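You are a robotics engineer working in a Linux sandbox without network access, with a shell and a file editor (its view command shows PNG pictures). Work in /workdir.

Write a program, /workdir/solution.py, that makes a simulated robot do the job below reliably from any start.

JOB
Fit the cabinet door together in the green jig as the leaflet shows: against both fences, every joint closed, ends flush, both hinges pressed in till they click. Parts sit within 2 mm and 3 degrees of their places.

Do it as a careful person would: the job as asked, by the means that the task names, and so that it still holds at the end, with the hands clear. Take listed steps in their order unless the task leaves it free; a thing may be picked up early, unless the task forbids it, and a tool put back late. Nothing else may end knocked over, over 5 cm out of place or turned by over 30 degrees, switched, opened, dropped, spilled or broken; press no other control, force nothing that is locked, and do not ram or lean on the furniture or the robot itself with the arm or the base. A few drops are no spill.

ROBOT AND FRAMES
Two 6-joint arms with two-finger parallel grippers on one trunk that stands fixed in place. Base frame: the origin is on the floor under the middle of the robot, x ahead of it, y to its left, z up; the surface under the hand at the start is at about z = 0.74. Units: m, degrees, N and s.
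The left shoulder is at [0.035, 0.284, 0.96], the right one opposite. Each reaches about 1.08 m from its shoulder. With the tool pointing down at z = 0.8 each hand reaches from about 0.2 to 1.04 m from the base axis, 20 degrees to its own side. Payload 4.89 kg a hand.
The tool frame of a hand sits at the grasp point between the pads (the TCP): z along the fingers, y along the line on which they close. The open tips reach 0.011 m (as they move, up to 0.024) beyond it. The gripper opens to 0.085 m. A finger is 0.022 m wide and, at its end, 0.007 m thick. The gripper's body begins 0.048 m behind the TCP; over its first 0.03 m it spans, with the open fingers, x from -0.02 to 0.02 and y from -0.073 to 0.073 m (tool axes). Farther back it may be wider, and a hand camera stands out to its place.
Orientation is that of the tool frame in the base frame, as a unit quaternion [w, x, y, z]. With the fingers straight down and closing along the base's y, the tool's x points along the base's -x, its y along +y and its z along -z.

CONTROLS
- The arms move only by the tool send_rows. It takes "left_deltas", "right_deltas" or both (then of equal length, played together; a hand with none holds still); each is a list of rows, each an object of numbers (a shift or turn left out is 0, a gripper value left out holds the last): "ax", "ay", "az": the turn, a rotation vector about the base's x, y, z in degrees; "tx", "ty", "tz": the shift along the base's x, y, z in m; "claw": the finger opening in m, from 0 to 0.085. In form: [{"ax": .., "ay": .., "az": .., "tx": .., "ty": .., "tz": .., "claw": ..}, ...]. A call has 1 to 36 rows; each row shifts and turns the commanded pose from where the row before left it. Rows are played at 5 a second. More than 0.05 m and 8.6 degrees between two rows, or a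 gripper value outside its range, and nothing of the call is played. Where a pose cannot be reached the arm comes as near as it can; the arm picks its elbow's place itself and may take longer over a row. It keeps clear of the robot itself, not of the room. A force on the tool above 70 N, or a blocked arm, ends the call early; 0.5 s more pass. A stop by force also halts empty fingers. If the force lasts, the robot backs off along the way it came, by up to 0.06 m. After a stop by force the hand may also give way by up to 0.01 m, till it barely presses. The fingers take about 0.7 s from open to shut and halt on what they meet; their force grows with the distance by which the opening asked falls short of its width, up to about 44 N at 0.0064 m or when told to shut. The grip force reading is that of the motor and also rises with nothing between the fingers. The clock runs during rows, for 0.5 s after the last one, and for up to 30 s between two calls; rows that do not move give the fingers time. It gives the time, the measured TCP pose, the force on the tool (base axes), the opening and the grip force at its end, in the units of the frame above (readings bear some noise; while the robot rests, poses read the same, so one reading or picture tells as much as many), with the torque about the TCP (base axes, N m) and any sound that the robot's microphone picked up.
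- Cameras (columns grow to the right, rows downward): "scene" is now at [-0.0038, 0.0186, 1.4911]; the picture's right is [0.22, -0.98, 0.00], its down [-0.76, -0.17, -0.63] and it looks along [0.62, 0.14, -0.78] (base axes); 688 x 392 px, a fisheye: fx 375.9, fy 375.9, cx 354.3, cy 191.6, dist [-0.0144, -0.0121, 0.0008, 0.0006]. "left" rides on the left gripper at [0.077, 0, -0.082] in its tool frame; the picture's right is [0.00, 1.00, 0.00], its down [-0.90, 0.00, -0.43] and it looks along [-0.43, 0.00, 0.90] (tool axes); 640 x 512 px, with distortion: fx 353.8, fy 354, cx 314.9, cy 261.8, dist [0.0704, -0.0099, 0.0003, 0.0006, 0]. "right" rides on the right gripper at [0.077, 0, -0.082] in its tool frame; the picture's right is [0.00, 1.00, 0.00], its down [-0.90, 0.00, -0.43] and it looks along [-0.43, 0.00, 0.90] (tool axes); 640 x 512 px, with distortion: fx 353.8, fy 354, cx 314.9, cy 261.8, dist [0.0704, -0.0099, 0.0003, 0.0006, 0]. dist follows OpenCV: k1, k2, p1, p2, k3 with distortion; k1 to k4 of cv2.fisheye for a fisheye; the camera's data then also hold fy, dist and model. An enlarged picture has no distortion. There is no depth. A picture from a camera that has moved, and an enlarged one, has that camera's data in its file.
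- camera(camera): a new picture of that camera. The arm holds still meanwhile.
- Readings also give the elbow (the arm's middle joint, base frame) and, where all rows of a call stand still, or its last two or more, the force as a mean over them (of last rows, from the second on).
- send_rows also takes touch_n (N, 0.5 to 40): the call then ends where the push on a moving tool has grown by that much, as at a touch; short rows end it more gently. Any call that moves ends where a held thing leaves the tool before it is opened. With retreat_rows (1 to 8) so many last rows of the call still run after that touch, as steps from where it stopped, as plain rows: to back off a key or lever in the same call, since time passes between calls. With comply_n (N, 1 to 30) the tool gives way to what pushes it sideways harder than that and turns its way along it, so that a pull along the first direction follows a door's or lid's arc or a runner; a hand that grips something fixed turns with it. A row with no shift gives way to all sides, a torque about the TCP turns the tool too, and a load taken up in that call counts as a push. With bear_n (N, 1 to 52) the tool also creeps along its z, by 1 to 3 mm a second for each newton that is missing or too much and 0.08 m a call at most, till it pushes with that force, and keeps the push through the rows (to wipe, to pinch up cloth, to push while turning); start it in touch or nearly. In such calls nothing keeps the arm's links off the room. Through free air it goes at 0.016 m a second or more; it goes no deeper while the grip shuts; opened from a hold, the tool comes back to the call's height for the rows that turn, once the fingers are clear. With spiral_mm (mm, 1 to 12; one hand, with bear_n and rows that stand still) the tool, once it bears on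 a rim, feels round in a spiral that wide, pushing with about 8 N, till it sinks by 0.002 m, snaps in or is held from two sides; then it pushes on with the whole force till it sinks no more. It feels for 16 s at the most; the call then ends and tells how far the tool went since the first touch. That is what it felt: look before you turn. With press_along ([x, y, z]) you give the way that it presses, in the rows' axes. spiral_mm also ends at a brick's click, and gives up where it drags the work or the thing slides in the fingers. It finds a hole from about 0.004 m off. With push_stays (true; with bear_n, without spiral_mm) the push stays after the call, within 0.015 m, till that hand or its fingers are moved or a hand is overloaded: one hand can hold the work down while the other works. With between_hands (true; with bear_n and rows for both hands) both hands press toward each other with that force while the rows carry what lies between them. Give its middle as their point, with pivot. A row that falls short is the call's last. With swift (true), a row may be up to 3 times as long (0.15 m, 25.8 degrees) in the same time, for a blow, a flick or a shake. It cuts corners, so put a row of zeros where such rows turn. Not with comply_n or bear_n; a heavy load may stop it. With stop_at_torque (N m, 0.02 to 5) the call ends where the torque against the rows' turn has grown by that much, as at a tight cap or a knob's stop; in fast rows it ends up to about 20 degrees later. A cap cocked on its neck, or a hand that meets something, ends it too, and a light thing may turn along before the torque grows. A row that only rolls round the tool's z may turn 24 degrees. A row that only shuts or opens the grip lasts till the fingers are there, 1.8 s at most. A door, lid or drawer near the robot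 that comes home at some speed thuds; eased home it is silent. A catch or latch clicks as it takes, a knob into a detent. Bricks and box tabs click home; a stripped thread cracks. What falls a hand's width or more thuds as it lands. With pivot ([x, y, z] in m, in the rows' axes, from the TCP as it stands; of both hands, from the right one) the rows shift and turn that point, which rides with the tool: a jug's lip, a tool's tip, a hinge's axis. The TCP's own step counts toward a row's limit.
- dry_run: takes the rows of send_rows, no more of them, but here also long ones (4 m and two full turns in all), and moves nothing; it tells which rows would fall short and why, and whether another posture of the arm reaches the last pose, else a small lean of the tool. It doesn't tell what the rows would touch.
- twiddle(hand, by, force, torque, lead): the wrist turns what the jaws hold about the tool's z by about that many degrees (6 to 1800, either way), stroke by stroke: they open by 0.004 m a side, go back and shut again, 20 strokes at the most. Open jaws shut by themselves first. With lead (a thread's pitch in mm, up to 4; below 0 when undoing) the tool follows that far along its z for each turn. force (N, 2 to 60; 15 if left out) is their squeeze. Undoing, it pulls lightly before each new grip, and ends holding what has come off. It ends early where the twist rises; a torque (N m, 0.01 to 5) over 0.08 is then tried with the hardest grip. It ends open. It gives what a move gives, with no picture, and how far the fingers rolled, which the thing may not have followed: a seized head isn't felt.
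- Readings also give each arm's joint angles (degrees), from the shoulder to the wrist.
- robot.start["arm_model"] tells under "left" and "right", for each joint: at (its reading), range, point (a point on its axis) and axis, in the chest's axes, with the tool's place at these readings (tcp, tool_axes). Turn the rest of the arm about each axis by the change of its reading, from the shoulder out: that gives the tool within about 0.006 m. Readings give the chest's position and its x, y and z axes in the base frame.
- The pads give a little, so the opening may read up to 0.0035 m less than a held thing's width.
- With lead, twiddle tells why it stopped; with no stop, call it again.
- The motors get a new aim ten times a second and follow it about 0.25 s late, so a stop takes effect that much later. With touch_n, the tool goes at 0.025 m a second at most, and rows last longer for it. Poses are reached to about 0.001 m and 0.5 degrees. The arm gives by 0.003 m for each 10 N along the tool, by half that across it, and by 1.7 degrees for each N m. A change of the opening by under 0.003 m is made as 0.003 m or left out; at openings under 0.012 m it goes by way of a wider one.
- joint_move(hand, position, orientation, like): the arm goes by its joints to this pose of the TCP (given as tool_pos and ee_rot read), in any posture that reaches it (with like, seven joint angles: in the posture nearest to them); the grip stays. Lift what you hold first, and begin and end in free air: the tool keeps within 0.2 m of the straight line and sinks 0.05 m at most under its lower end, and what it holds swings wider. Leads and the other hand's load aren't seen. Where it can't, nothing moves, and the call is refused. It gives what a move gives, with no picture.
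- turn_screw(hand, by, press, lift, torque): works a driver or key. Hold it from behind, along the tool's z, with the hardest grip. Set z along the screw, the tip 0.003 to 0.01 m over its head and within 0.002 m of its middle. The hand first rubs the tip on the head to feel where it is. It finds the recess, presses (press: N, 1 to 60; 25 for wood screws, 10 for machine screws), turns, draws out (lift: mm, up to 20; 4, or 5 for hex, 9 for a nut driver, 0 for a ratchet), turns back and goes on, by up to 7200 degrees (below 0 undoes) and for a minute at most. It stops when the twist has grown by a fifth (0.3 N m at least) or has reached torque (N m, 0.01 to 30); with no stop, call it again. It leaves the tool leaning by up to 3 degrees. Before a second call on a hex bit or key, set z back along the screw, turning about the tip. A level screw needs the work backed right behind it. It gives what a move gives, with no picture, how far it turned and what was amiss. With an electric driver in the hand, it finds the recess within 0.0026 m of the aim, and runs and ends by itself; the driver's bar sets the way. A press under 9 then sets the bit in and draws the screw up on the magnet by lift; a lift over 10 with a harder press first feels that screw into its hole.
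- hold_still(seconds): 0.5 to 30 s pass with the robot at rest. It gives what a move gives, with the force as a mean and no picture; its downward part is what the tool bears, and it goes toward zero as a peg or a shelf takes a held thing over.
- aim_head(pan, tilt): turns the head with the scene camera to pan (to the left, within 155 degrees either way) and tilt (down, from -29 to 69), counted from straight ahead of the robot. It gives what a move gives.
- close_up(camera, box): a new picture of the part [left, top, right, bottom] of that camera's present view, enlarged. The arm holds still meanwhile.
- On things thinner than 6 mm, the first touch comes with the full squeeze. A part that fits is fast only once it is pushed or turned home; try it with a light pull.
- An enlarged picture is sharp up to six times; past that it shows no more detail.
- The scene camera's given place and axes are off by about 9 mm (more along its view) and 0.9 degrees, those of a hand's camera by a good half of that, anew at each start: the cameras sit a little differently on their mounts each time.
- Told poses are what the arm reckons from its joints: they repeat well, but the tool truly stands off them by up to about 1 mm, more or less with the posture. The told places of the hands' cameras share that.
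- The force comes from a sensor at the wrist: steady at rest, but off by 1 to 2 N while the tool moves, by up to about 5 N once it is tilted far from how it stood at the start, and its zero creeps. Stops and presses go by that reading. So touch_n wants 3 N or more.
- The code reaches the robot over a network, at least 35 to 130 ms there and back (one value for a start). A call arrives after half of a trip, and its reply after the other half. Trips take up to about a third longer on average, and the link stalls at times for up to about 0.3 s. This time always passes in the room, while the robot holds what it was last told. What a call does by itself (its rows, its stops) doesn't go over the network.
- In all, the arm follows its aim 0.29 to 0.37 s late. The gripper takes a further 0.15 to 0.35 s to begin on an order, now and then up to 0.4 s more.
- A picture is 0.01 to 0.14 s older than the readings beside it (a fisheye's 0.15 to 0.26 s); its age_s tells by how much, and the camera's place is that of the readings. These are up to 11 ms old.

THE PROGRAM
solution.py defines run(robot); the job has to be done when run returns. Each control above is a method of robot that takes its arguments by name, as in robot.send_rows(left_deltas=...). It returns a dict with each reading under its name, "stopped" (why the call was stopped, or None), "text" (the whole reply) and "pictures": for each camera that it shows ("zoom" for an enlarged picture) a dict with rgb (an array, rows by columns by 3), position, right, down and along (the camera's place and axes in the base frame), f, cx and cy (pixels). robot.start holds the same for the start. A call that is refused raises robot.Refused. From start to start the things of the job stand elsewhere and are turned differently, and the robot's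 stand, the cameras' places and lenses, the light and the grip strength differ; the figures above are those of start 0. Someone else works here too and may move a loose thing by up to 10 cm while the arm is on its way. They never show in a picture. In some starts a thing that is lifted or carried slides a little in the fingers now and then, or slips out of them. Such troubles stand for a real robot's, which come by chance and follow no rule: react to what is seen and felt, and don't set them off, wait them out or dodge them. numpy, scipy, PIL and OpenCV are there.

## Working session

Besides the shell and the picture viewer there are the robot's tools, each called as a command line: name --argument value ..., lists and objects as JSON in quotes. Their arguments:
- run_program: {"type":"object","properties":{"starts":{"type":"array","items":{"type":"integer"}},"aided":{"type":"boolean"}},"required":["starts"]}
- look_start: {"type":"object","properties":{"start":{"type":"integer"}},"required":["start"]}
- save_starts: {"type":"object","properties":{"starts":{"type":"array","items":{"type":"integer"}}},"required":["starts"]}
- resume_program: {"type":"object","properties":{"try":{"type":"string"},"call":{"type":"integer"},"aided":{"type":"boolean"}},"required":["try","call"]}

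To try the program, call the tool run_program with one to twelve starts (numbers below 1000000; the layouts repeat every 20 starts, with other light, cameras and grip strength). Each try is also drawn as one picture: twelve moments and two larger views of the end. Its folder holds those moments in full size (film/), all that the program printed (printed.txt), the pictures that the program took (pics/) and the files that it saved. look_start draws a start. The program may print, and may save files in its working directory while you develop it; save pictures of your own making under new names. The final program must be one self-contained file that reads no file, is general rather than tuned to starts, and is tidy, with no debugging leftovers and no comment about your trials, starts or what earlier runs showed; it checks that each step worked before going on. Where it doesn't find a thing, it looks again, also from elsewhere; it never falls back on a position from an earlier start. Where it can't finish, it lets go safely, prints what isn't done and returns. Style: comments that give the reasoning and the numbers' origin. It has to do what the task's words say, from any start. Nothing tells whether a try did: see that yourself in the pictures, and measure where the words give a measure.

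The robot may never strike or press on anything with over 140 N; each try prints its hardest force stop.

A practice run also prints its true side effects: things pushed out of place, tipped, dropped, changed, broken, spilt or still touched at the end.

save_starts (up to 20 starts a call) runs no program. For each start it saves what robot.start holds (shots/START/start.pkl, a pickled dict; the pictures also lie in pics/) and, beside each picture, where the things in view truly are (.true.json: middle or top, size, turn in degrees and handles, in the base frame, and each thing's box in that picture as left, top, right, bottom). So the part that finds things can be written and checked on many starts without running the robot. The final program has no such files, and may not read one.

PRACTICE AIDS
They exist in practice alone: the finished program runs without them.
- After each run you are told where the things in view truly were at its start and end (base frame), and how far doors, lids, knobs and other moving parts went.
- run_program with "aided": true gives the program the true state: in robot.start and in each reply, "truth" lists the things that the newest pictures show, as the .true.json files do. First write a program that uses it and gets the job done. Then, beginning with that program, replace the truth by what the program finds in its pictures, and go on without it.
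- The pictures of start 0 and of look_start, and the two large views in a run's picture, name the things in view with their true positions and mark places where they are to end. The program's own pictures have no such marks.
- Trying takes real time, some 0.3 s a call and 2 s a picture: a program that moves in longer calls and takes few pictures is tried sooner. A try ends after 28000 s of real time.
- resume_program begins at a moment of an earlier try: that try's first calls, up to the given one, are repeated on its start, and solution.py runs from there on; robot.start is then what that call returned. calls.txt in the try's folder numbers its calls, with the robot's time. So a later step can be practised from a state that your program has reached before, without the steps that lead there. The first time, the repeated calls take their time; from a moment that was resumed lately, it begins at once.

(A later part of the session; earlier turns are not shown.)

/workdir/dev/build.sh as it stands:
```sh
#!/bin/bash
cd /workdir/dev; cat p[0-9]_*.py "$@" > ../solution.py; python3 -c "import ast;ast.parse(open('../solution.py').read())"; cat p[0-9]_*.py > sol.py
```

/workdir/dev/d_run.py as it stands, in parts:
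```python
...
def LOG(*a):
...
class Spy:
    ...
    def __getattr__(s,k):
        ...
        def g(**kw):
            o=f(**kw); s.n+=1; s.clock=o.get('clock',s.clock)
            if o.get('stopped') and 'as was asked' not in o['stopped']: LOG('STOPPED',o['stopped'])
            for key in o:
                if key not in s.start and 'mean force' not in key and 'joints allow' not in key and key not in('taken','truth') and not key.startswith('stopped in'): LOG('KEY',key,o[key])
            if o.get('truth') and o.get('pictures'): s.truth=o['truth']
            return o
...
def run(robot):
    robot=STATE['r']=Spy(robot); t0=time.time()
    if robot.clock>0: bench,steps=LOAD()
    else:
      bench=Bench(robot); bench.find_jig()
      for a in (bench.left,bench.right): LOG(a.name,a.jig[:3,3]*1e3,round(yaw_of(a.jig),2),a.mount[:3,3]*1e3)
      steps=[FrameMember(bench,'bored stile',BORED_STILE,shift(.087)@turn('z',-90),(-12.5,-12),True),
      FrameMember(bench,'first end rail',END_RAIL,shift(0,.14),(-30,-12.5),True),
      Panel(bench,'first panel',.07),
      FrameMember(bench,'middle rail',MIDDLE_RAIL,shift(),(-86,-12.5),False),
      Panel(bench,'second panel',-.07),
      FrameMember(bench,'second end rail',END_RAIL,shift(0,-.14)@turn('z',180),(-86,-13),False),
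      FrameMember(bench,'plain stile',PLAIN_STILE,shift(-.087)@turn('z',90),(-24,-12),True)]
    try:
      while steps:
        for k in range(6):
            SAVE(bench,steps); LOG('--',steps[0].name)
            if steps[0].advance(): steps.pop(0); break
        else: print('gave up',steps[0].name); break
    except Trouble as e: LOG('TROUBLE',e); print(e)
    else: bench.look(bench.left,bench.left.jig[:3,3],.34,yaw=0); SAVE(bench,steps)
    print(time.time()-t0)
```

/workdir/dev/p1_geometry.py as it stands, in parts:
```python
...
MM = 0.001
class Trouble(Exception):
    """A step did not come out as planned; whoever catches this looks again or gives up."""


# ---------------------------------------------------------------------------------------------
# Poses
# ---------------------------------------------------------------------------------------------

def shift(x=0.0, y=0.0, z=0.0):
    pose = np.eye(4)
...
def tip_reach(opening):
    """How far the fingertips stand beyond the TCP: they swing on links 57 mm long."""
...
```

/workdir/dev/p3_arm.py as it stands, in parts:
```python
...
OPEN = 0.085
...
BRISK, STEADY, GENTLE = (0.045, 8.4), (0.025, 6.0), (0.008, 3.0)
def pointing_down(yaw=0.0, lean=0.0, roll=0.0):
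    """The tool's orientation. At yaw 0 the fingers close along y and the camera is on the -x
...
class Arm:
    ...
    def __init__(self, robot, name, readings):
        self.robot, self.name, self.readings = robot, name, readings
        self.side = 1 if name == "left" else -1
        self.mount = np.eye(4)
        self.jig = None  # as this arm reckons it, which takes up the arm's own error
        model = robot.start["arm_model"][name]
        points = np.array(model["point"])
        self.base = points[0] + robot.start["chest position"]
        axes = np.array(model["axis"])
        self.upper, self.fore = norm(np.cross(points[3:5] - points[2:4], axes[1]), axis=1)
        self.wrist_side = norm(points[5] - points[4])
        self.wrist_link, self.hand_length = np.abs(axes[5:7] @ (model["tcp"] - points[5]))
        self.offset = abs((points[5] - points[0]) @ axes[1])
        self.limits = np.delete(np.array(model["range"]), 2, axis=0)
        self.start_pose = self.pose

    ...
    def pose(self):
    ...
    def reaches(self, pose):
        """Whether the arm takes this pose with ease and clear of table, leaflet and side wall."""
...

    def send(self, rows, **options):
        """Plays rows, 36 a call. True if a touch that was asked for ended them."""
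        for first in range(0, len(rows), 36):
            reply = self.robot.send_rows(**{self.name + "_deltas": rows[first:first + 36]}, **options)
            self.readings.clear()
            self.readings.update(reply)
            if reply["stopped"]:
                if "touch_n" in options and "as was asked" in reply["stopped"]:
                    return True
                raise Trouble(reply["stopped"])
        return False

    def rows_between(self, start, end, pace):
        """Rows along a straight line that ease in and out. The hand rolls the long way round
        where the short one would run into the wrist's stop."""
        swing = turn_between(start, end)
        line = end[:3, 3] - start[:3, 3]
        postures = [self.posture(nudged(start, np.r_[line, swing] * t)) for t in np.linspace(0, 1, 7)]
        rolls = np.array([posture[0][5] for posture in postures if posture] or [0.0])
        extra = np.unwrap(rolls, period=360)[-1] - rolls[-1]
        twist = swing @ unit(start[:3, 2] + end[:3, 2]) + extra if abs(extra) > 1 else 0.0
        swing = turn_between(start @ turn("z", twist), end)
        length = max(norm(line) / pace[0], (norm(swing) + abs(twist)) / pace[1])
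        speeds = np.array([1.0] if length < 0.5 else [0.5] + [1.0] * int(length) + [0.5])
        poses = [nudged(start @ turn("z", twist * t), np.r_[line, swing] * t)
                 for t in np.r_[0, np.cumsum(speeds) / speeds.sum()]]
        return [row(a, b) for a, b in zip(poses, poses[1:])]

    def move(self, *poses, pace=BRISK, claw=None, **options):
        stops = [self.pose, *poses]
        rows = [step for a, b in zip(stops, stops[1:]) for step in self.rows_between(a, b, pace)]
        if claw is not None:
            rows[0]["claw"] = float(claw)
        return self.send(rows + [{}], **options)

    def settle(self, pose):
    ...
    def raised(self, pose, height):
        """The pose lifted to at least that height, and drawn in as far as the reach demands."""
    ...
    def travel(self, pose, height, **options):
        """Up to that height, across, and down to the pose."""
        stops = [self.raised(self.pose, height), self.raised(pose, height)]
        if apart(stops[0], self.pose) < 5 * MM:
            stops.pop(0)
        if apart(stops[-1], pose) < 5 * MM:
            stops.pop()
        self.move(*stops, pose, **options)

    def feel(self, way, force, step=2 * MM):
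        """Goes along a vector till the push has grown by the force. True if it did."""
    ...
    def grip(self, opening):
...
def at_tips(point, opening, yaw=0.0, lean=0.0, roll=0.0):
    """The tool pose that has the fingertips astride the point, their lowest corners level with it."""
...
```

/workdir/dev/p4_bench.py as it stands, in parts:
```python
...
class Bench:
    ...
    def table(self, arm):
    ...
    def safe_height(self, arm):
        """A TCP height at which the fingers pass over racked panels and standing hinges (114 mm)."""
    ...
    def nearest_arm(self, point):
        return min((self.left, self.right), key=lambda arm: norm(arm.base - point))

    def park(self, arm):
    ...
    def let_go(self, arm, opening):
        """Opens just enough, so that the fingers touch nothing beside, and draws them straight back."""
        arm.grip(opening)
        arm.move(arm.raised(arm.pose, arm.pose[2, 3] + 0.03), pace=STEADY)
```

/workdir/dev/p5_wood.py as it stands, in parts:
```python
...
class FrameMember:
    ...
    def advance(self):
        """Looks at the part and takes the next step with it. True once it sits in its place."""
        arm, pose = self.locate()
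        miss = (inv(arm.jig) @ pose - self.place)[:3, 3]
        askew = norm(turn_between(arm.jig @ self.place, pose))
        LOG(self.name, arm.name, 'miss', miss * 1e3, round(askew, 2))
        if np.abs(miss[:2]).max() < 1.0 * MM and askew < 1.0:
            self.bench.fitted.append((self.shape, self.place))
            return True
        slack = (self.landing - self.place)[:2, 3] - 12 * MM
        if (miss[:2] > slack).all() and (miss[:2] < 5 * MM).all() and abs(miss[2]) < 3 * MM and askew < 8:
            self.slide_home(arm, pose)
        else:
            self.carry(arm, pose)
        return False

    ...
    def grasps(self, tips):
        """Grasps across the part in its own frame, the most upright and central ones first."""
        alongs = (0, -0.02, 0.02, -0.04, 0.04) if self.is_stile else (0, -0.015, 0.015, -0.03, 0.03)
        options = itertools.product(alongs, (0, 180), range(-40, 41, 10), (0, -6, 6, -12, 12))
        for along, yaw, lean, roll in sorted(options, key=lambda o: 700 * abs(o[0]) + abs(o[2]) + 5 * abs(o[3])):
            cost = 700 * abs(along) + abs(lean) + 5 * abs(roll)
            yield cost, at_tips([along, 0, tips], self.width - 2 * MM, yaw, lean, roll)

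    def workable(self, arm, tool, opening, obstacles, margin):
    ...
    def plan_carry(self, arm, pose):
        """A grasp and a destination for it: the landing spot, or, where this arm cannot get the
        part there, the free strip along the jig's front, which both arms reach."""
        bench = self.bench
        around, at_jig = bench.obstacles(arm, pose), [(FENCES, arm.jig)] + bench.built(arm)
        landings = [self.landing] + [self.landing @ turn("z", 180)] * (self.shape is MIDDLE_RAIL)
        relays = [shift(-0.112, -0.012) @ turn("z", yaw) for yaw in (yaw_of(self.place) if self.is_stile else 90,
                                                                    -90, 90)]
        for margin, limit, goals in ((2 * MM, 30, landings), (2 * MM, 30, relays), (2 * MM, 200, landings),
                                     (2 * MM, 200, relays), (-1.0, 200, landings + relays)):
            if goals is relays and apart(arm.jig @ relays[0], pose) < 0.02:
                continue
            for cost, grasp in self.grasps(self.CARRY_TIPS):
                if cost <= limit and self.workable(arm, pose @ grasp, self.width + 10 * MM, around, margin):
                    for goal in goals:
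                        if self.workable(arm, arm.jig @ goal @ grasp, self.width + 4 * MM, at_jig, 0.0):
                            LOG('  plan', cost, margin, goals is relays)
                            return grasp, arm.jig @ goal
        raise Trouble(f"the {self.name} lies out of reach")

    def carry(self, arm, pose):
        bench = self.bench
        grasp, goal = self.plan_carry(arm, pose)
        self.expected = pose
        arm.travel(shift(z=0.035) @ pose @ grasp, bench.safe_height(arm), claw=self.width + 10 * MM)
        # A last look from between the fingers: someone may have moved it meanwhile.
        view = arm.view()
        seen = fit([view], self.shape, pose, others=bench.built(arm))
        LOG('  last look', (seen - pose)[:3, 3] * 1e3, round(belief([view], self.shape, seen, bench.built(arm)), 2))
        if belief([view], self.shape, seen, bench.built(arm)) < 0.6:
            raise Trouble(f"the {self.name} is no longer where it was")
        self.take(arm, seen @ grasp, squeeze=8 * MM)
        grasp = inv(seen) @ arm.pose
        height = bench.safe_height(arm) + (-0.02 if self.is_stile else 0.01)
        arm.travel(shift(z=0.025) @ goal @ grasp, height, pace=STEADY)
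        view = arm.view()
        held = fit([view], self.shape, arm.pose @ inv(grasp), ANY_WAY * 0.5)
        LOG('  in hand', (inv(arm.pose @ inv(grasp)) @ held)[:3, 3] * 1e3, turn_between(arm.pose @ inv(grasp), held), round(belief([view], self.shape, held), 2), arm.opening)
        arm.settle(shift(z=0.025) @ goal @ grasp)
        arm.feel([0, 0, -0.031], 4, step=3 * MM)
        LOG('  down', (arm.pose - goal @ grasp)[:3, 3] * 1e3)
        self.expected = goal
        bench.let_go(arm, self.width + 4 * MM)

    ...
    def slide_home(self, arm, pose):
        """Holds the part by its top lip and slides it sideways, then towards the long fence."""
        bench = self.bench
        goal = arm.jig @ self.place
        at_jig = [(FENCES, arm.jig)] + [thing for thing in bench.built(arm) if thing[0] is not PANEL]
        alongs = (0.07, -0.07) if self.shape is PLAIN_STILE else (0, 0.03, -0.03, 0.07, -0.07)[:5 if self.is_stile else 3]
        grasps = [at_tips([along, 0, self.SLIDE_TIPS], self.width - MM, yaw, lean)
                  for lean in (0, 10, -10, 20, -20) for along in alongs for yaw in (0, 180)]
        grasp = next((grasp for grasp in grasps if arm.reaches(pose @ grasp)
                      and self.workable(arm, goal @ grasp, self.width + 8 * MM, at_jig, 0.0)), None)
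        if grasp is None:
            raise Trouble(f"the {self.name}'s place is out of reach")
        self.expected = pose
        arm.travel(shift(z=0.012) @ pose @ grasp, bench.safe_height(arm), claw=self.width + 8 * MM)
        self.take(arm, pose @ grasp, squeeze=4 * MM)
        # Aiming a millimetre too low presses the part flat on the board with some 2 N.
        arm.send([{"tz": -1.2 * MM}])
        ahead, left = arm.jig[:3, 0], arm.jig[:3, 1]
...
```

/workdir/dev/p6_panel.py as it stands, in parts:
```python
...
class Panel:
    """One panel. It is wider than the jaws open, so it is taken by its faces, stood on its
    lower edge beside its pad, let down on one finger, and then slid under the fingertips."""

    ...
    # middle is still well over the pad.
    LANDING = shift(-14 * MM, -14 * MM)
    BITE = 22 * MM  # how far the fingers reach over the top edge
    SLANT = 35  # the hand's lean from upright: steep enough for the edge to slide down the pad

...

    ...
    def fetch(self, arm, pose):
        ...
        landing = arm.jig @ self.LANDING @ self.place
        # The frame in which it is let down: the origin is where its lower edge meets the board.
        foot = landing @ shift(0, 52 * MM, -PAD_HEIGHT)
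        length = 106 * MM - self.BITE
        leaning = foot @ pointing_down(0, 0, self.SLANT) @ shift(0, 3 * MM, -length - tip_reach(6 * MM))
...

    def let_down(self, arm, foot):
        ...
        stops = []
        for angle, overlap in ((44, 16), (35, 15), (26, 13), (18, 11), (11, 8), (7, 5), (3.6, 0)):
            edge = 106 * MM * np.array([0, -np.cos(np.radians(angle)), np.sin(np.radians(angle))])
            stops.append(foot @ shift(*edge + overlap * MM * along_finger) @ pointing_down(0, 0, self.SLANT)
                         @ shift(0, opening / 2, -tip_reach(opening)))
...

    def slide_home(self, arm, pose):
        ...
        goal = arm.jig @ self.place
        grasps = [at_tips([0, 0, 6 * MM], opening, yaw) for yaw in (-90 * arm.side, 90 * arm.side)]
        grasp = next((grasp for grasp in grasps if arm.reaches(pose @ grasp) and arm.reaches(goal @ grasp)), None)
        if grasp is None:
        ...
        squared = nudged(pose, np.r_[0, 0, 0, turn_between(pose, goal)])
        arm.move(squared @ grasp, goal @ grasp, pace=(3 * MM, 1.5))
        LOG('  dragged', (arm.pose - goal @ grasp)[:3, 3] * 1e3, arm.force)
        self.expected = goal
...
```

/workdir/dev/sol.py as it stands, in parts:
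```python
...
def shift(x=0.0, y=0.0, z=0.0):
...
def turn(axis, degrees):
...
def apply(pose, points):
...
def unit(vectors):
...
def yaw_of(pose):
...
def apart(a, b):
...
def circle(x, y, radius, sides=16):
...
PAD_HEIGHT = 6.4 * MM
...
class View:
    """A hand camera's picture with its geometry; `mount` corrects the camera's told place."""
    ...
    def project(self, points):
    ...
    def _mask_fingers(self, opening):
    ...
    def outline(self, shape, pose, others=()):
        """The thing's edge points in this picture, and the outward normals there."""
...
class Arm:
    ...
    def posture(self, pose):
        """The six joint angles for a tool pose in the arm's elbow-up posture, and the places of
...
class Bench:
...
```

View /tmp/a.png

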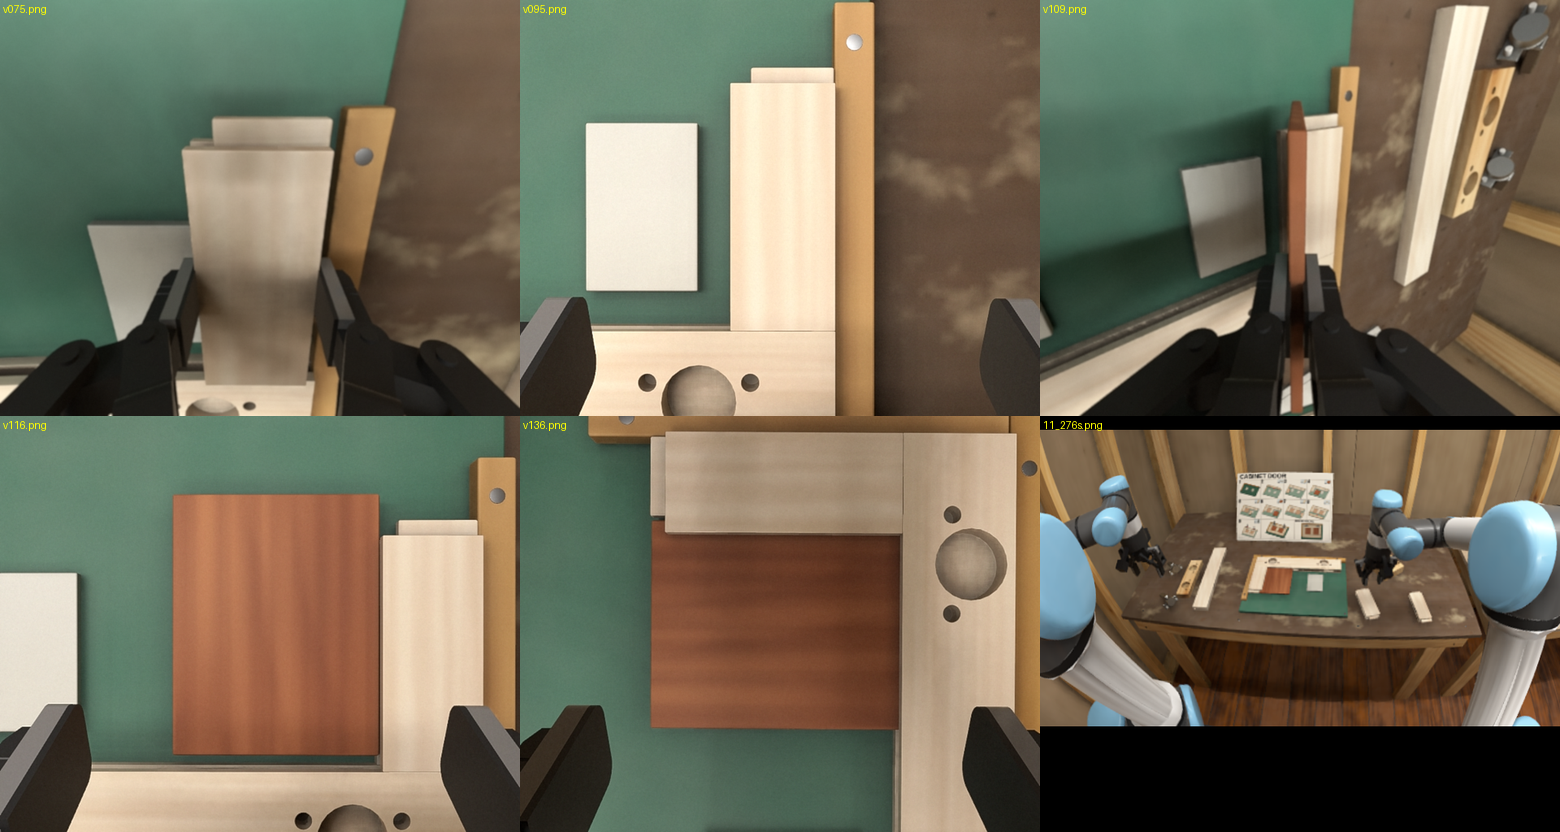

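```bash
cd /workdir/dev; python3 - <<'EOF'
s=open('p3_arm.py').read()
s=s.replace("""        self.jig = None  # as this""","""        self.loaded = False  # whether the fingers hold something that would fall if they opened
        self.jig = None  # as this""")
s=s.replace("""                    return True
                raise Trouble(reply["stopped"])""","""                    return True
                if "left the tool" in reply["stopped"]:
                    self.loaded = False
                    raise Dropped(self.pose)
                raise Trouble(reply["stopped"])""")
open('p3_arm.py','w').write(s)
s=open('p1_geometry.py').read()
s=s.replace('''looks again or gives up."""
''','''looks again or gives up."""


class Dropped(Trouble):
    def __init__(self, tool):
        super().__init__("a part slipped out of the fingers")
        self.point = tool[:3, 3]
''')
open('p1_geometry.py','w').write(s)
s=open('p4_bench.py').read()
s=s.replace("""        arm.grip(opening)
        arm.move(arm.raised(arm.pose, arm.pose[2, 3] + 0.03), pace=STEADY)
""","""        arm.grip(opening)
        arm.loaded = False
        arm.move(arm.raised(arm.pose, arm.pose[2, 3] + 0.03), pace=STEADY)

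    def recover(self):
        \"\"\"After any trouble: sets down what the hand holds, and lifts the hand clear.\"\"\"
        arm = self.working
        if arm.loaded:
            arm.feel([0, 0, self.table(arm) + tip_reach(arm.opening) - arm.pose[2, 3]], 4, step=4 * MM)
        if arm.pose[2, 3] < self.safe_height(arm) - 0.03 or arm.loaded:
            self.let_go(arm, min(arm.opening + 8 * MM, OPEN))
""")
open('p4_bench.py','w').write(s)
s=open('p5_wood.py').read()
s=s.replace("""        grasp = inv(seen) @ arm.pose
        height""","""        grasp = inv(seen) @ arm.pose
        arm.loaded = True
        height""")
open('p5_wood.py','w').write(s)
s=open('d_run.py').read()
s=s.replace("""            if steps[0].advance(): steps.pop(0); break
""","""            try:
                if steps[0].advance(): steps.pop(0); break
            except Trouble as e: LOG('TROUBLE',e); bench.recover()
""").replace("and not key.startswith('stopped in')","and not key.startswith('stopped in') and 'times; it' not in key")
open('d_run.py','w').write(s)
EOF
cat > res.sh <<'EOF'
#!/bin/bash
echo "$1 $2" > /workdir/dev/resume.txt; /workdir/dev/build.sh d_run.py
EOF
cat > log.sh <<'EOF'
#!/bin/bash
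cd /workdir; d=$(ls -d runs/*|tail -1); echo $d; cat $d/log.txt
EOF
chmod +x *.sh; ./res.sh 011_start1 136; sed -i 's/if robot.clock>0: bench,steps=LOAD()/if robot.clock>0: bench,steps=LOAD(); bench.left.loaded=bench.right.loaded=False/' ../solution.py
```

```text
(no output)
```

resume_program --try "011_start1" --call 136 --aided true

```text
start 1: the program crashed; ended at 459 s after 112 calls; force stops 0; side effects: door rail b is still touched; picture: runs/012_start1/film.png
truly, at the start (base frame, m): bored stile middle [0.723, 0.341, 0.749], turned 0.0 degrees; plain stile middle [0.742, 0.44, 0.749], turned 3.0 degrees; end rail middle [0.667, -0.258, 0.749], turned -85.0 degrees; middle rail middle [0.639, -0.156, 0.749], turned -77.0 degrees; end rail middle [0.63, -0.348, 0.749], turned 98.0 degrees; door panel middle [0.809, -0.261, 0.801], turned 0.0 degrees; door panel middle [0.866, -0.221, 0.801], turned 0.0 degrees; press-in hinge middle [0.609, 0.588, 0.749], turned 150.0 degrees; press-in hinge middle [0.786, 0.638, 0.749], turned 143.0 degrees; hinge holder middle [0.725, 0.526, 0.751], turned 2.0 degrees; panel holder middle [0.837, -0.241, 0.757], turned -55.0 degrees
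truly, at the end (base frame, m): bored stile middle [0.812, 0.1, 0.761], turned -90.0 degrees; plain stile middle [0.742, 0.44, 0.749], turned 3.0 degrees; end rail middle [0.725, 0.24, 0.761], turned -90.0 degrees; middle rail middle [0.725, 0.102, 0.761], turned -90.0 degrees; end rail middle [0.63, -0.34, 0.818], turned 89.0 degrees; door panel middle [0.725, 0.17, 0.761], turned -90.0 degrees; door panel middle [0.724, 0.029, 0.761], turned -90.0 degrees; press-in hinge middle [0.609, 0.588, 0.749], turned 150.0 degrees; press-in hinge middle [0.786, 0.638, 0.749], turned 143.0 degrees; panel holder middle [0.837, -0.241, 0.757], turned -55.0 degrees; hinge holder middle [0.725, 0.526, 0.751], turned 2.0 degrees
Traceback (most recent call last):
  File "solution.py", line 1290, in run
    if steps[0].advance(): steps.pop(0); break
       ~~~~~~~~~~~~~~~~^^
  File "solution.py", line 916, in advance
    self.carry(arm, pose)
    ~~~~~~~~~~^^^^^^^^^^^
  File "solution.py", line 1051, in carry
    arm.settle(shift(z=0.025) @ goal @ grasp)
    ~~~~~~~~~~^^^^^^^^^^^^^^^^^^^^^^^^^^^^^^^
  File "solution.py", line 687, in settle
    self.send([row(self.pose, detour), row(detour, pose), {}])
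    ~~~~~~~~~^^^^^^^^^^^^^^^^^^^^^^^^^^^^^^^^^^^^^^^^^^^^^^^^^
  File "solution.py", line 645, in send
    reply = self.robot.send_rows(**{self.name + "_deltas": rows[first:first + 36]}, **options)
  File "solution.py", line 1241, in g
    o=f(**kw); s.n+=1; s.clock=o.get('clock',s.clock)
Refused: row 1 steps farther than a row can; nothing moved
```

```bash
/workdir/dev/log.sh
```

```text
runs/012_start1
[136 254s] -- middle rail
[140 261s]   grooves [np.True_, np.True_]
[140 261s]   grooves [np.False_, np.True_]
[142 264s]   inspect [ 638.79 -155.07  740.37] 13.0 0.91
[142 264s]   grooves [np.True_, np.True_]
[142 264s] middle rail right miss [ -85.91 -255.53  -12.  ] 12.98
[142 264s]   plan 0 0.002 False
[144 267s]   last look [ 0.59  0.16 -0.  ] 0.87
[148 274s]   took 0.0501 [-1.4 -0.2  1.5] [0.12 0.01 0.11]
[149 276s] STOPPED stopped in row 5 (right hand): the held thing left the tool; the commanded pose is now the measured one
[149 276s] TROUBLE a part slipped out of the fingers
[151 279s] -- middle rail
[154 282s]   confirm [0.9 0.9]
[154 282s] middle rail right miss [ -86.72 -257.85  -12.  ] 11.1
[154 282s]   plan 0 0.002 False
[156 285s]   last look [ 0.48 -0.06 -0.  ] 0.86
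[160 292s]   took 0.0501 [-1.  -0.6  1.2] [ 0.54 -0.25  0.21]
[162 298s]   in hand [ 0.91  0.16 -0.58] [-0.06 -0.27 -0.01] 0.79 0.0501
[164 302s]   down [0.17 0.39 0.1 ]
[166 306s] -- middle rail
[169 313s]   confirm [0.92 0.92]
[169 313s] middle rail left miss [-85.75 -11.95   0.6 ] 0.04
[174 321s]   took 0.0501 [-0.5  0.7  0.7] [0.05 0.18 0.39]
[177 325s]   sideways 0.3 [ 0.  -1.4  2.3]
[178 330s]   ahead -0.7 -0.1 [-15.1   0.3   2.9] 0
[180 334s] -- middle rail
[183 338s]   confirm [0.92 0.92]
[183 338s] middle rail left miss [0.13 0.59 0.  ] 0.03
[183 338s] -- second panel
[187 346s]   rack rough 0.58
[189 348s]   rack [(np.float64(0.61), array([ 865.29, -219.91,  801.37])), (np.float64(0.1), array([ 807.47, -141.24,  801.37])), (np.float64(0.07), array([ 814.99, -261.07,  801.37])), (np.float64(0.04), array([ 778.46, -284.9 ,  801.37]))]
[194 358s]   took 0.006 [-1.4 -0.5  1.4]
[198 369s]   down [ 0.97  0.33 -1.31] 0.006 [0.3 0.5 0.4]
[201 378s] -- second panel
[204 385s] second panel left miss [-13.45  -5.93   0.  ] 0.02 0.97
[208 394s]   touch [-0.02 -0.42  0.16]
[210 397s]   dragged [-0.84 -1.14  0.  ] [-1.7 -1.3  3. ]
[211 399s] -- second panel
[214 403s] second panel left miss [-0.91 -1.41  0.  ] 0.06 0.97
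[216 408s]   touch [ 0.34 -0.45  0.26]
[218 410s]   dragged [-0.31 -1.01  0.1 ] [-0.8 -1.4  4. ]
[219 412s] -- second panel
[222 416s] second panel left miss [-0.21 -1.16  0.  ] 0.1 0.97
[226 423s]   touch [-0.05 -0.71  0.16]
[228 425s]   dragged [-0.21 -1.06  0.  ] [ 0.3 -1.7  4. ]
[229 427s] -- second panel
[232 431s] second panel left miss [-0.17 -0.48  0.  ] -0.06 0.97
[232 431s] -- second end rail
[236 439s]   grooves [np.False_, np.True_]
[238 441s]   inspect [ 629.93 -346.97  740.37] 8.0 0.77
[238 441s]   grooves [np.False_, np.True_]
[238 441s] second end rail right miss [ -94.95 -307.42  -12.  ] 7.96
[238 441s]   plan 0 0.002 False
[240 448s]   last look [-0.19  0.11 -0.  ] 0.9
[243 453s]   took 0.0501 [-0.5 -0.4  0.7] [ 0.15  0.16 -0.19]
[244 456s] KEY right hand out of reach, approached as far as the arm can row 10 (row 10: joint 6 at its end (1 is at the shoulder); short by 0.006 m and 6.0 degrees)
[245 457s] KEY right hand out of reach, approached as far as the arm can row 1 (row 1: joint 6 at its end (1 is at the shoulder); short by 0.005 m and 6.0 degrees)
[247 458s]   in hand [ 0.66 -0.65 -0.93] [-0.07 -0.03  0.05] 0.95 0.0501
```

```bash
cd /workdir/dev; cat > lv.py <<'EOF'
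import pickle,cv2,numpy as np,sol
from sol import *
sol.LOG=lambda *a: print(*a)
np.set_printoptions(precision=2,suppress=True,linewidth=170)
def load(run,n):
    V=pickle.load(open(f'/workdir/runs/{run}/views.pkl','rb'))[n]
    v=View.__new__(View); v.__dict__.update(V['view']); v.rgb=cv2.imread(f'/workdir/runs/{run}/v{n:03d}.png')[...,::-1].copy(); v.slopes={}; v.clear=v._mask_fingers(V['opening']); v.info=V
    return v
class Fake:
    def __init__(s,start=0): s.start=pickle.load(open(f'/workdir/shots/{start}/start.pkl','rb'))
def bench(start=0,jig=None):
    b=Bench(Fake(start)); b.left.jig=b.right.jig=jig; return b
def draw(v,items,scale=1):
    im=cv2.resize(v.rgb,None,fx=scale,fy=scale)[...,::-1].copy()
    for k,(shape,pose) in enumerate(items):
        for p in v.project(v.outline(shape,pose)[0]): cv2.circle(im,tuple(int(x) for x in (p+.5)*scale),1,[(0,255,0),(0,0,255),(255,0,0),(0,255,255)][k%4],-1)
    return im
EOF
python3 - <<'EOF'
from lv import *
v=load('012_start1',240); w=load('012_start1',247)
b=bench(1,v.info['jig']); a=b.right
print(a.limits)
for p in (v.tool,w.tool): print(p[:3,3],yaw_of(p),a.posture(p)[0])
print(b.robot.start['arm_model']['right']['range'])
EOF
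```

```text
[[-170.  170.]
 [ -95.  112.]
 [   2.  164.]
 [ -66.  273.]
 [-170.  170.]
 [-175.  175.]]
[ 0.63 -0.35  0.8 ] 8.146737112756954 [ -6.17  27.66 110.25 137.79  90.02 165.68]
[ 0.63 -0.34  0.84] -0.9185460280184995 [ -5.75  24.1  109.58 134.09  89.5  175.16]
[[-170.0, 170.0], [-95.0, 112.0], [0.0, 0.0], [2.0, 164.0], [-66.0, 273.0], [-170.0, 170.0], [-175.0, 175.0]]
```

```bash
cd /workdir/dev; cat > ed.py <<'EOF'
def sub(f,*pairs):
    s=open(f).read()
    for a,b in zip(pairs[::2],pairs[1::2]):
        assert s.count(a)==1,(f,s.count(a),a)
        s=s.replace(a,b)
    open(f,'w').write(s)
def between(f,a,b,new):
    s=open(f).read(); assert s.count(a)==1,(f,s.count(a),a); i=s.index(a); j=len(s) if b is None else s.index(b,i+1)
    open(f,'w').write(s[:i]+new+s[j:])
EOF
python3 - <<'EOF'
from ed import *
sub('p3_arm.py',"end[:3, 2]) + extra if","end[:3, 2]) - extra if",
"""            reply = self.robot.send_rows(**{self.name + "_deltas": rows[first:first + 36]}, **options)
""","""            try:
                reply = self.robot.send_rows(**{self.name + "_deltas": rows[first:first + 36]}, **options)
            except self.robot.Refused as refusal:
                raise Trouble(f"a move was refused: {refusal}") from refusal
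""",
"""                raise Trouble(reply["stopped"])
""","""                raise Trouble(reply["stopped"])
            if "out of reach" in reply["text"]:
                raise Trouble(f"the {self.name} arm fell short of its aim")
""",
"""        rows = [step for a, b in zip(stops, stops[1:]) for step in self.rows_between(a, b, pace)]
        if claw is not None:
            rows[0]["claw"] = float(claw)
        return self.send(rows + [{}], **options)
""","""        rows = [step for a, b in zip(stops, stops[1:]) if not np.allclose(a, b, atol=1e-4)
                for step in self.rows_between(a, b, pace)] + [{}]
        if claw is not None:
            rows[0]["claw"] = float(claw)
        return self.send(rows, **options)
""",
"""        stops = [self.raised(self.pose, height), self.raised(pose, height)]
        if apart(stops[0], self.pose) < 5 * MM:
            stops.pop(0)
        if apart(stops[-1], pose) < 5 * MM:
            stops.pop()
        self.move(*stops, pose, **options)
""","""        self.move(self.raised(self.pose, height), self.raised(pose, height), pose, **options)
""",
"""    def send(self, rows, **options):""","""    def rolling(self, *poses):
        \"\"\"How many degrees the wrist has to roll on the way from here through these poses.\"\"\"
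        postures = [self.posture(pose) for pose in (self.pose, *poses)]
        return np.abs(np.diff([posture[0][5] for posture in postures if posture])).sum()

    def send(self, rows, **options):""")
sub('p4_bench.py',"""        return min((self.left, self.right), key=lambda arm: norm(arm.base - point))
""","""        \"\"\"The working arm while the point is in its easy reach, else the nearer one.\"\"\"
        if self.working.side * (point - self.left.jig[:3, 3])[1] > -0.15 and norm((point - self.working.base)[:2]) < 0.86:
            return self.working
        return min((self.left, self.right), key=lambda arm: norm(arm.base - point))
""")
sub('p5_wood.py',"""            for cost, grasp in self.grasps(self.CARRY_TIPS):
                if cost <= limit and self.workable(arm, pose @ grasp, self.width + 10 * MM, around, margin):
                    for goal in goals:
                        if self.workable(arm, arm.jig @ goal @ grasp, self.width + 4 * MM, at_jig, 0.0):
                            LOG('  plan', cost, margin, goals is relays)
                            return grasp, arm.jig @ goal
""","""            for cost, pair in self.grasps(self.CARRY_TIPS):
                plans = [(grasp, arm.jig @ goal) for grasp in pair
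                         if cost <= limit and self.workable(arm, pose @ grasp, self.width + 10 * MM, around, margin)
                         for goal in goals
                         if self.workable(arm, arm.jig @ goal @ grasp, self.width + 4 * MM, at_jig, 0.0)]
                if plans:
                    LOG('  plan', cost, margin, goals is relays)
                    return min(plans, key=lambda plan: arm.rolling(pose @ plan[0], plan[1] @ plan[0]))
""",
"""        options = itertools.product(alongs, (0, 180), range(-40, 41, 10), (0, -6, 6, -12, 12))
        for along, yaw, lean, roll in sorted(options, key=lambda o: 700 * abs(o[0]) + abs(o[2]) + 5 * abs(o[3])):
            cost = 700 * abs(along) + abs(lean) + 5 * abs(roll)
            yield cost, at_tips([along, 0, tips], self.width - 2 * MM, yaw, lean, roll)
""","""        options = itertools.product(alongs, range(-40, 41, 10), (0, -6, 6, -12, 12))
        for cost, along, lean, roll in sorted((np.abs(option) @ (700, 1, 5), *option) for option in options):
            yield cost, [at_tips([along, 0, tips], self.width - 2 * MM, yaw, lean, roll) for yaw in (0, 180)]
""",
"""        height = bench.safe_height(arm) + (-0.02 if self.is_stile else 0.01)
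        arm.travel(shift(z=0.025) @ goal @ grasp, height, pace=STEADY)
""","""        above = shift(z=0.025) @ goal @ grasp
        height = bench.safe_height(arm) + (-0.02 if self.is_stile else 0.01)
        ends = [arm.raised(tool, height) for tool in (arm.pose, above)]
        # A stile is turned no farther back than the jig's middle, lest its end sweep the leaflet.
        turning = [shift(x=min(0.0, (arm.jig - tool)[0, 3])) @ tool for tool in ends if self.is_stile]
        arm.move(ends[0], *turning, ends[1], above, pace=STEADY)
""",
"""        grasps = [at_tips([along, 0, self.SLIDE_TIPS], self.width - MM, yaw, lean)
                  for lean in (0, 10, -10, 20, -20) for along in alongs for yaw in (0, 180)]
        grasp = next((grasp for grasp in grasps if arm.reaches(pose @ grasp)
""","""        yaws = sorted((0, 180), key=lambda yaw: arm.rolling(*(part @ pointing_down(yaw) for part in (pose, goal))))
        grasps = [at_tips([along, 0, self.SLIDE_TIPS], self.width - MM, yaw, lean)
                  for lean in (0, 10, -10, 20, -20) for along in alongs for yaw in yaws]
        grasp = next((grasp for grasp in grasps if arm.slides(pose @ grasp, goal @ grasp)
""")
sub('p3_arm.py',"""    def send(self, rows, **options):""","""    def slides(self, start, end):
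        \"\"\"Whether the hand gets from one pose to the other without winding its wrist back.\"\"\"
        return self.reaches(start) and self.reaches(end) and self.rolling(start, end) - self.rolling(start) < 150

    def send(self, rows, **options):""")
sub('p6_panel.py',"""        # The frame in which it is let down: the origin is where its lower edge meets the board.
        foot = landing @ shift(0, 52 * MM, -PAD_HEIGHT)
""","""        # Its lower edge is stood on the pad, 5 mm from the pad's far side.
        foot = landing @ shift(0, 53 * MM - self.SHOVE)
""",
"""    BITE = 22""","""    SHOVE = 16 * MM
    BITE = 22""",
"""        for angle, overlap in ((44, 16), (35, 15), (26, 13), (18, 11), (11, 8), (7, 5), (3.6, 0)):
            edge = 106 * MM * np.array([0, -np.cos(np.radians(angle)), np.sin(np.radians(angle))])
""","""        for angle, overlap, shove in ((44, 16, 0), (35, 15, 0), (26, 13, 0), (18, 11, 0), (11, 9, 0),
                                      (7, 7, 0.5), (3, 4, 1), (0, 0, 1)):
            edge = apply(shift(y=shove * self.SHOVE) @ turn("x", -angle), [0, -106 * MM, 0])
""",
"""        arm.move(squared @ grasp, goal @ grasp, pace=(3 * MM, 1.5))
""","""        # Against the 2 N of friction the arm stays about a millimetre behind its aim.
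        lead = shift(*1.1 * MM * unit((goal - pose)[:2, 3]))
        arm.move(squared @ grasp, lead @ goal @ grasp, pace=(3 * MM, 1.5))
""",
"""if arm.reaches(pose @ grasp) and arm.reaches(goal @ grasp)), None)""","""if arm.slides(pose @ grasp, goal @ grasp)), None)""",
"""for yaw in (-90 * arm.side, 90 * arm.side)]
""","""for yaw in (-90, 90)]
        grasps.sort(key=lambda grasp: arm.rolling(pose @ grasp))
""")
EOF
./res.sh 012_start1 183
```

```text
(no output)
```

resume_program --try "012_start1" --call 183 --aided true

```text
start 1: the program ran to its end; ended at 550 s after 114 calls; force stops 1, the hardest at 76 N; side effects: none; picture: runs/013_start1/film.png
truly, at the start (base frame, m): bored stile middle [0.723, 0.341, 0.749], turned 0.0 degrees; plain stile middle [0.742, 0.44, 0.749], turned 3.0 degrees; end rail middle [0.667, -0.258, 0.749], turned -85.0 degrees; middle rail middle [0.639, -0.156, 0.749], turned -77.0 degrees; end rail middle [0.63, -0.348, 0.749], turned 98.0 degrees; door panel middle [0.809, -0.261, 0.801], turned 0.0 degrees; door panel middle [0.866, -0.221, 0.801], turned 0.0 degrees; press-in hinge middle [0.609, 0.588, 0.749], turned 150.0 degrees; press-in hinge middle [0.786, 0.638, 0.749], turned 143.0 degrees; hinge holder middle [0.725, 0.526, 0.751], turned 2.0 degrees; panel holder middle [0.837, -0.241, 0.757], turned -55.0 degrees
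truly, at the end (base frame, m): bored stile middle [0.812, 0.1, 0.761], turned -90.0 degrees; plain stile middle [0.638, 0.1, 0.761], turned -90.0 degrees; end rail middle [0.725, 0.24, 0.761], turned -90.0 degrees; middle rail middle [0.601, 0.318, 0.749], turned -79.0 degrees; end rail middle [0.725, -0.039, 0.761], turned 90.0 degrees; door panel middle [0.725, 0.169, 0.761], turned -90.0 degrees; door panel middle [0.725, 0.03, 0.761], turned -90.0 degrees; press-in hinge middle [0.609, 0.588, 0.749], turned 150.0 degrees; leaflet middle [1.077, 0.182, 0.873], turned -90.0 degrees; panel holder middle [0.837, -0.241, 0.757], turned -55.0 degrees
187.65949869155884
```

```bash
/workdir/dev/log.sh
```

```text
runs/013_start1
[183 339s] -- second panel
[184 343s] KEY stops so far 1, the hardest at 76 N
[185 347s] KEY stops so far 1, the hardest at 76 N
[186 348s] KEY stops so far 1, the hardest at 76 N
[187 348s]   rack rough 0.58
[188 350s] KEY stops so far 1, the hardest at 76 N
[189 350s]   rack [(np.float64(0.59), array([ 865.53, -219.84,  801.37])), (np.float64(0.09), array([ 807.63, -140.87,  801.37])), (np.float64(0.07), array([ 815.82, -262.19,  801.37])), (np.float64(0.04), array([ 779.  , -284.85,  801.37])), (np.float64(0.01), array([ 774.51, -172.69,  801.37]))]
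[190 354s] KEY stops so far 1, the hardest at 76 N
[191 356s] KEY stops so far 1, the hardest at 76 N
[192 357s] KEY stops so far 1, the hardest at 76 N
[193 359s] KEY stops so far 1, the hardest at 76 N
[193 359s]   took 0.006 [-1.3 -0.2  0.3]
[194 361s] KEY stops so far 1, the hardest at 76 N
[195 367s] KEY stops so far 1, the hardest at 76 N
[197 370s] KEY stops so far 1, the hardest at 76 N
[197 370s]   down [ 0.26  0.03 -0.51] 0.006 [ 0.1  0.4 -0.2]
[198 372s] KEY stops so far 1, the hardest at 76 N
[199 377s] KEY stops so far 1, the hardest at 76 N
[200 379s] KEY stops so far 1, the hardest at 76 N
[200 379s] -- second panel
[201 382s] KEY stops so far 1, the hardest at 76 N
[202 384s] KEY stops so far 1, the hardest at 76 N
[203 384s] second panel right miss [-11.63 -11.97  -0.  ] -0.35 0.95
[204 388s] KEY stops so far 1, the hardest at 76 N
[205 389s] KEY stops so far 1, the hardest at 76 N
[206 390s] KEY stops so far 1, the hardest at 76 N
[207 392s] KEY stops so far 1, the hardest at 76 N
[207 392s]   touch [-0.69  1.04  0.16]
[208 393s] KEY stops so far 1, the hardest at 76 N
[209 396s] KEY stops so far 1, the hardest at 76 N
[209 396s]   dragged [ 1.59 -0.08 -0.1 ] [-2.8 -1.8  3.6]
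[210 397s] KEY stops so far 1, the hardest at 76 N
[210 397s] -- second panel
[211 400s] KEY stops so far 1, the hardest at 76 N
[212 401s] KEY stops so far 1, the hardest at 76 N
[213 401s] second panel right miss [ 1.53  0.05 -0.  ] -0.33 0.97
[214 404s] KEY stops so far 1, the hardest at 76 N
[215 406s] KEY stops so far 1, the hardest at 76 N
[216 407s] KEY stops so far 1, the hardest at 76 N
[217 409s] KEY stops so far 1, the hardest at 76 N
[217 409s]   touch [ 0.46  0.3  -0.04]
[218 410s] KEY stops so far 1, the hardest at 76 N
[219 411s] KEY stops so far 1, the hardest at 76 N
[219 411s]   dragged [-1.17 -0.05  0.1 ] [ 1.3 -0.3  5.4]
[220 413s] KEY stops so far 1, the hardest at 76 N
[220 413s] -- second panel
[221 415s] KEY stops so far 1, the hardest at 76 N
[222 417s] KEY stops so far 1, the hardest at 76 N
[223 417s] second panel right miss [-0.11 -0.23  0.  ] -0.23 0.97
[223 417s] -- second end rail
[224 420s] KEY stops so far 1, the hardest at 76 N
[225 420s]   grooves [np.False_, np.True_]
[226 423s] KEY stops so far 1, the hardest at 76 N
[227 423s]   inspect [ 629.82 -346.83  740.37] 8.0 0.77
[227 423s]   grooves [np.False_, np.True_]
[227 423s] second end rail right miss [ -95.06 -307.28  -12.  ] 7.95
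[227 423s]   plan 0 0.002 False
[228 426s] KEY stops so far 1, the hardest at 76 N
[229 426s]   last look [ 0.67  0.04 -0.  ] 0.86
[230 429s] KEY stops so far 1, the hardest at 76 N
[231 430s] KEY stops so far 1, the hardest at 76 N
[232 432s] KEY stops so far 1, the hardest at 76 N
[232 432s]   took 0.0501 [-0.9 -1.1  1.2] [-0.1   0.19  0.51]
[233 438s] KEY stops so far 1, the hardest at 76 N
[234 438s]   in hand [ 0.03 -0.81 -0.9 ] [-0.27  0.04  0.05] 0.9 0.0501
[235 439s] KEY stops so far 1, the hardest at 76 N
[236 441s] KEY stops so far 1, the hardest at 76 N
[237 444s] KEY stops so far 1, the hardest at 76 N
[237 444s]   down [ 0.08  0.54 -0.  ]
[238 445s] KEY stops so far 1, the hardest at 76 N
[239 447s] KEY stops so far 1, the hardest at 76 N
[239 447s] -- second end rail
[240 449s] KEY stops so far 1, the hardest at 76 N
[241 451s] KEY stops so far 1, the hardest at 76 N
[242 451s]   confirm [0.79 0.79]
[242 451s] second end rail right miss [-86.47 -11.59  -0.  ] 0.25
[243 454s] KEY stops so far 1, the hardest at 76 N
[244 455s] KEY stops so far 1, the hardest at 76 N
[245 457s] KEY stops so far 1, the hardest at 76 N
[246 458s] KEY stops so far 1, the hardest at 76 N
[247 460s] KEY stops so far 1, the hardest at 76 N
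[247 460s]   took 0.0501 [-1.7 -0.6  2.1] [-0.01 -0.76  0.29]
[248 461s] KEY stops so far 1, the hardest at 76 N
[249 462s] KEY stops so far 1, the hardest at 76 N
[250 463s] KEY stops so far 1, the hardest at 76 N
[250 463s]   sideways 0.5 [-1.6 -2.   3.9]
[251 469s] KEY stops so far 1, the hardest at 76 N
[251 469s]   ahead -1.7 -0.3 [-3.3 -0.6  1.6] 0
[252 471s] KEY stops so far 1, the hardest at 76 N
[253 472s] KEY stops so far 1, the hardest at 76 N
[253 472s] -- second end rail
[254 475s] KEY stops so far 1, the hardest at 76 N
[255 476s] KEY stops so far 1, the hardest at 76 N
[256 476s]   confirm [0.8 0.8]
[256 476s] second end rail right miss [ 0.64  0.88 -0.  ] 0.03
[256 476s] -- plain stile
[257 480s] KEY stops so far 1, the hardest at 76 N
[258 483s] KEY stops so far 1, the hardest at 76 N
[259 483s]   bores [0.01 0.01]
[260 486s] KEY stops so far 1, the hardest at 76 N
[261 486s]   inspect [740.55 440.79 739.77] 3.1 0.97
[261 486s]   bores [0.01 0.  ]
[262 488s] KEY stops so far 1, the hardest at 76 N
[264 493s] KEY stops so far 1, the hardest at 76 N
[265 493s]   bands [0.12 1.85]
[265 493s] plain stile left miss [103.32 339.61 -12.  ] 93.01
[265 493s]   plan 0 0.002 False
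[266 496s] KEY stops so far 1, the hardest at 76 N
[267 496s]   last look [-0.03  0.55  0.  ] 0.95
[268 499s] KEY stops so far 1, the hardest at 76 N
[269 500s] KEY stops so far 1, the hardest at 76 N
[270 502s] KEY stops so far 1, the hardest at 76 N
[271 504s] KEY stops so far 1, the hardest at 76 N
[271 504s]   took 0.056 [-1.1  0.  -0.1] [ 0.87 -0.43  0.63]
[272 511s] KEY stops so far 1, the hardest at 76 N
[273 511s]   in hand [-0.    0.38  0.35] [ 0.11 -0.08 -0.08] 0.91 0.056
[274 513s] KEY stops so far 1, the hardest at 76 N
[275 514s] KEY stops so far 1, the hardest at 76 N
[276 517s] KEY stops so far 1, the hardest at 76 N
[276 517s]   down [-0.63 -0.1  -0.1 ]
[277 518s] KEY stops so far 1, the hardest at 76 N
[278 520s] KEY stops so far 1, the hardest at 76 N
[278 520s] -- plain stile
[279 522s] KEY stops so far 1, the hardest at 76 N
[280 524s] KEY stops so far 1, the hardest at 76 N
[281 524s]   confirm [0.96 0.96]
[281 524s] plain stile left miss [-25.46 -12.58   0.  ] 0.35
[282 527s] KEY stops so far 1, the hardest at 76 N
[283 528s] KEY stops so far 1, the hardest at 76 N
[284 530s] KEY stops so far 1, the hardest at 76 N
[285 531s] KEY stops so far 1, the hardest at 76 N
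[286 533s] KEY stops so far 1, the hardest at 76 N
[286 533s]   took 0.056 [-0.5 -0.1 -0.3] [ 0.6   0.04 -0.06]
[287 534s] KEY stops so far 1, the hardest at 76 N
[288 534s] KEY stops so far 1, the hardest at 76 N
[289 536s] KEY stops so far 1, the hardest at 76 N
[289 536s]   sideways -1.3 [ 0.2 -6.   3.5]
[290 538s] KEY stops so far 1, the hardest at 76 N
[290 538s]   ahead -0.7 -2.0 [-13.9  -1.1   1. ] 0
[291 540s] KEY stops so far 1, the hardest at 76 N
[292 542s] KEY stops so far 1, the hardest at 76 N
[292 542s] -- plain stile
[293 544s] KEY stops so far 1, the hardest at 76 N
[294 546s] KEY stops so far 1, the hardest at 76 N
[295 546s]   confirm [0.95 0.96]
[295 546s] plain stile left miss [0.12 0.55 0.  ] 0.02
[296 550s] KEY stops so far 1, the hardest at 76 N
```

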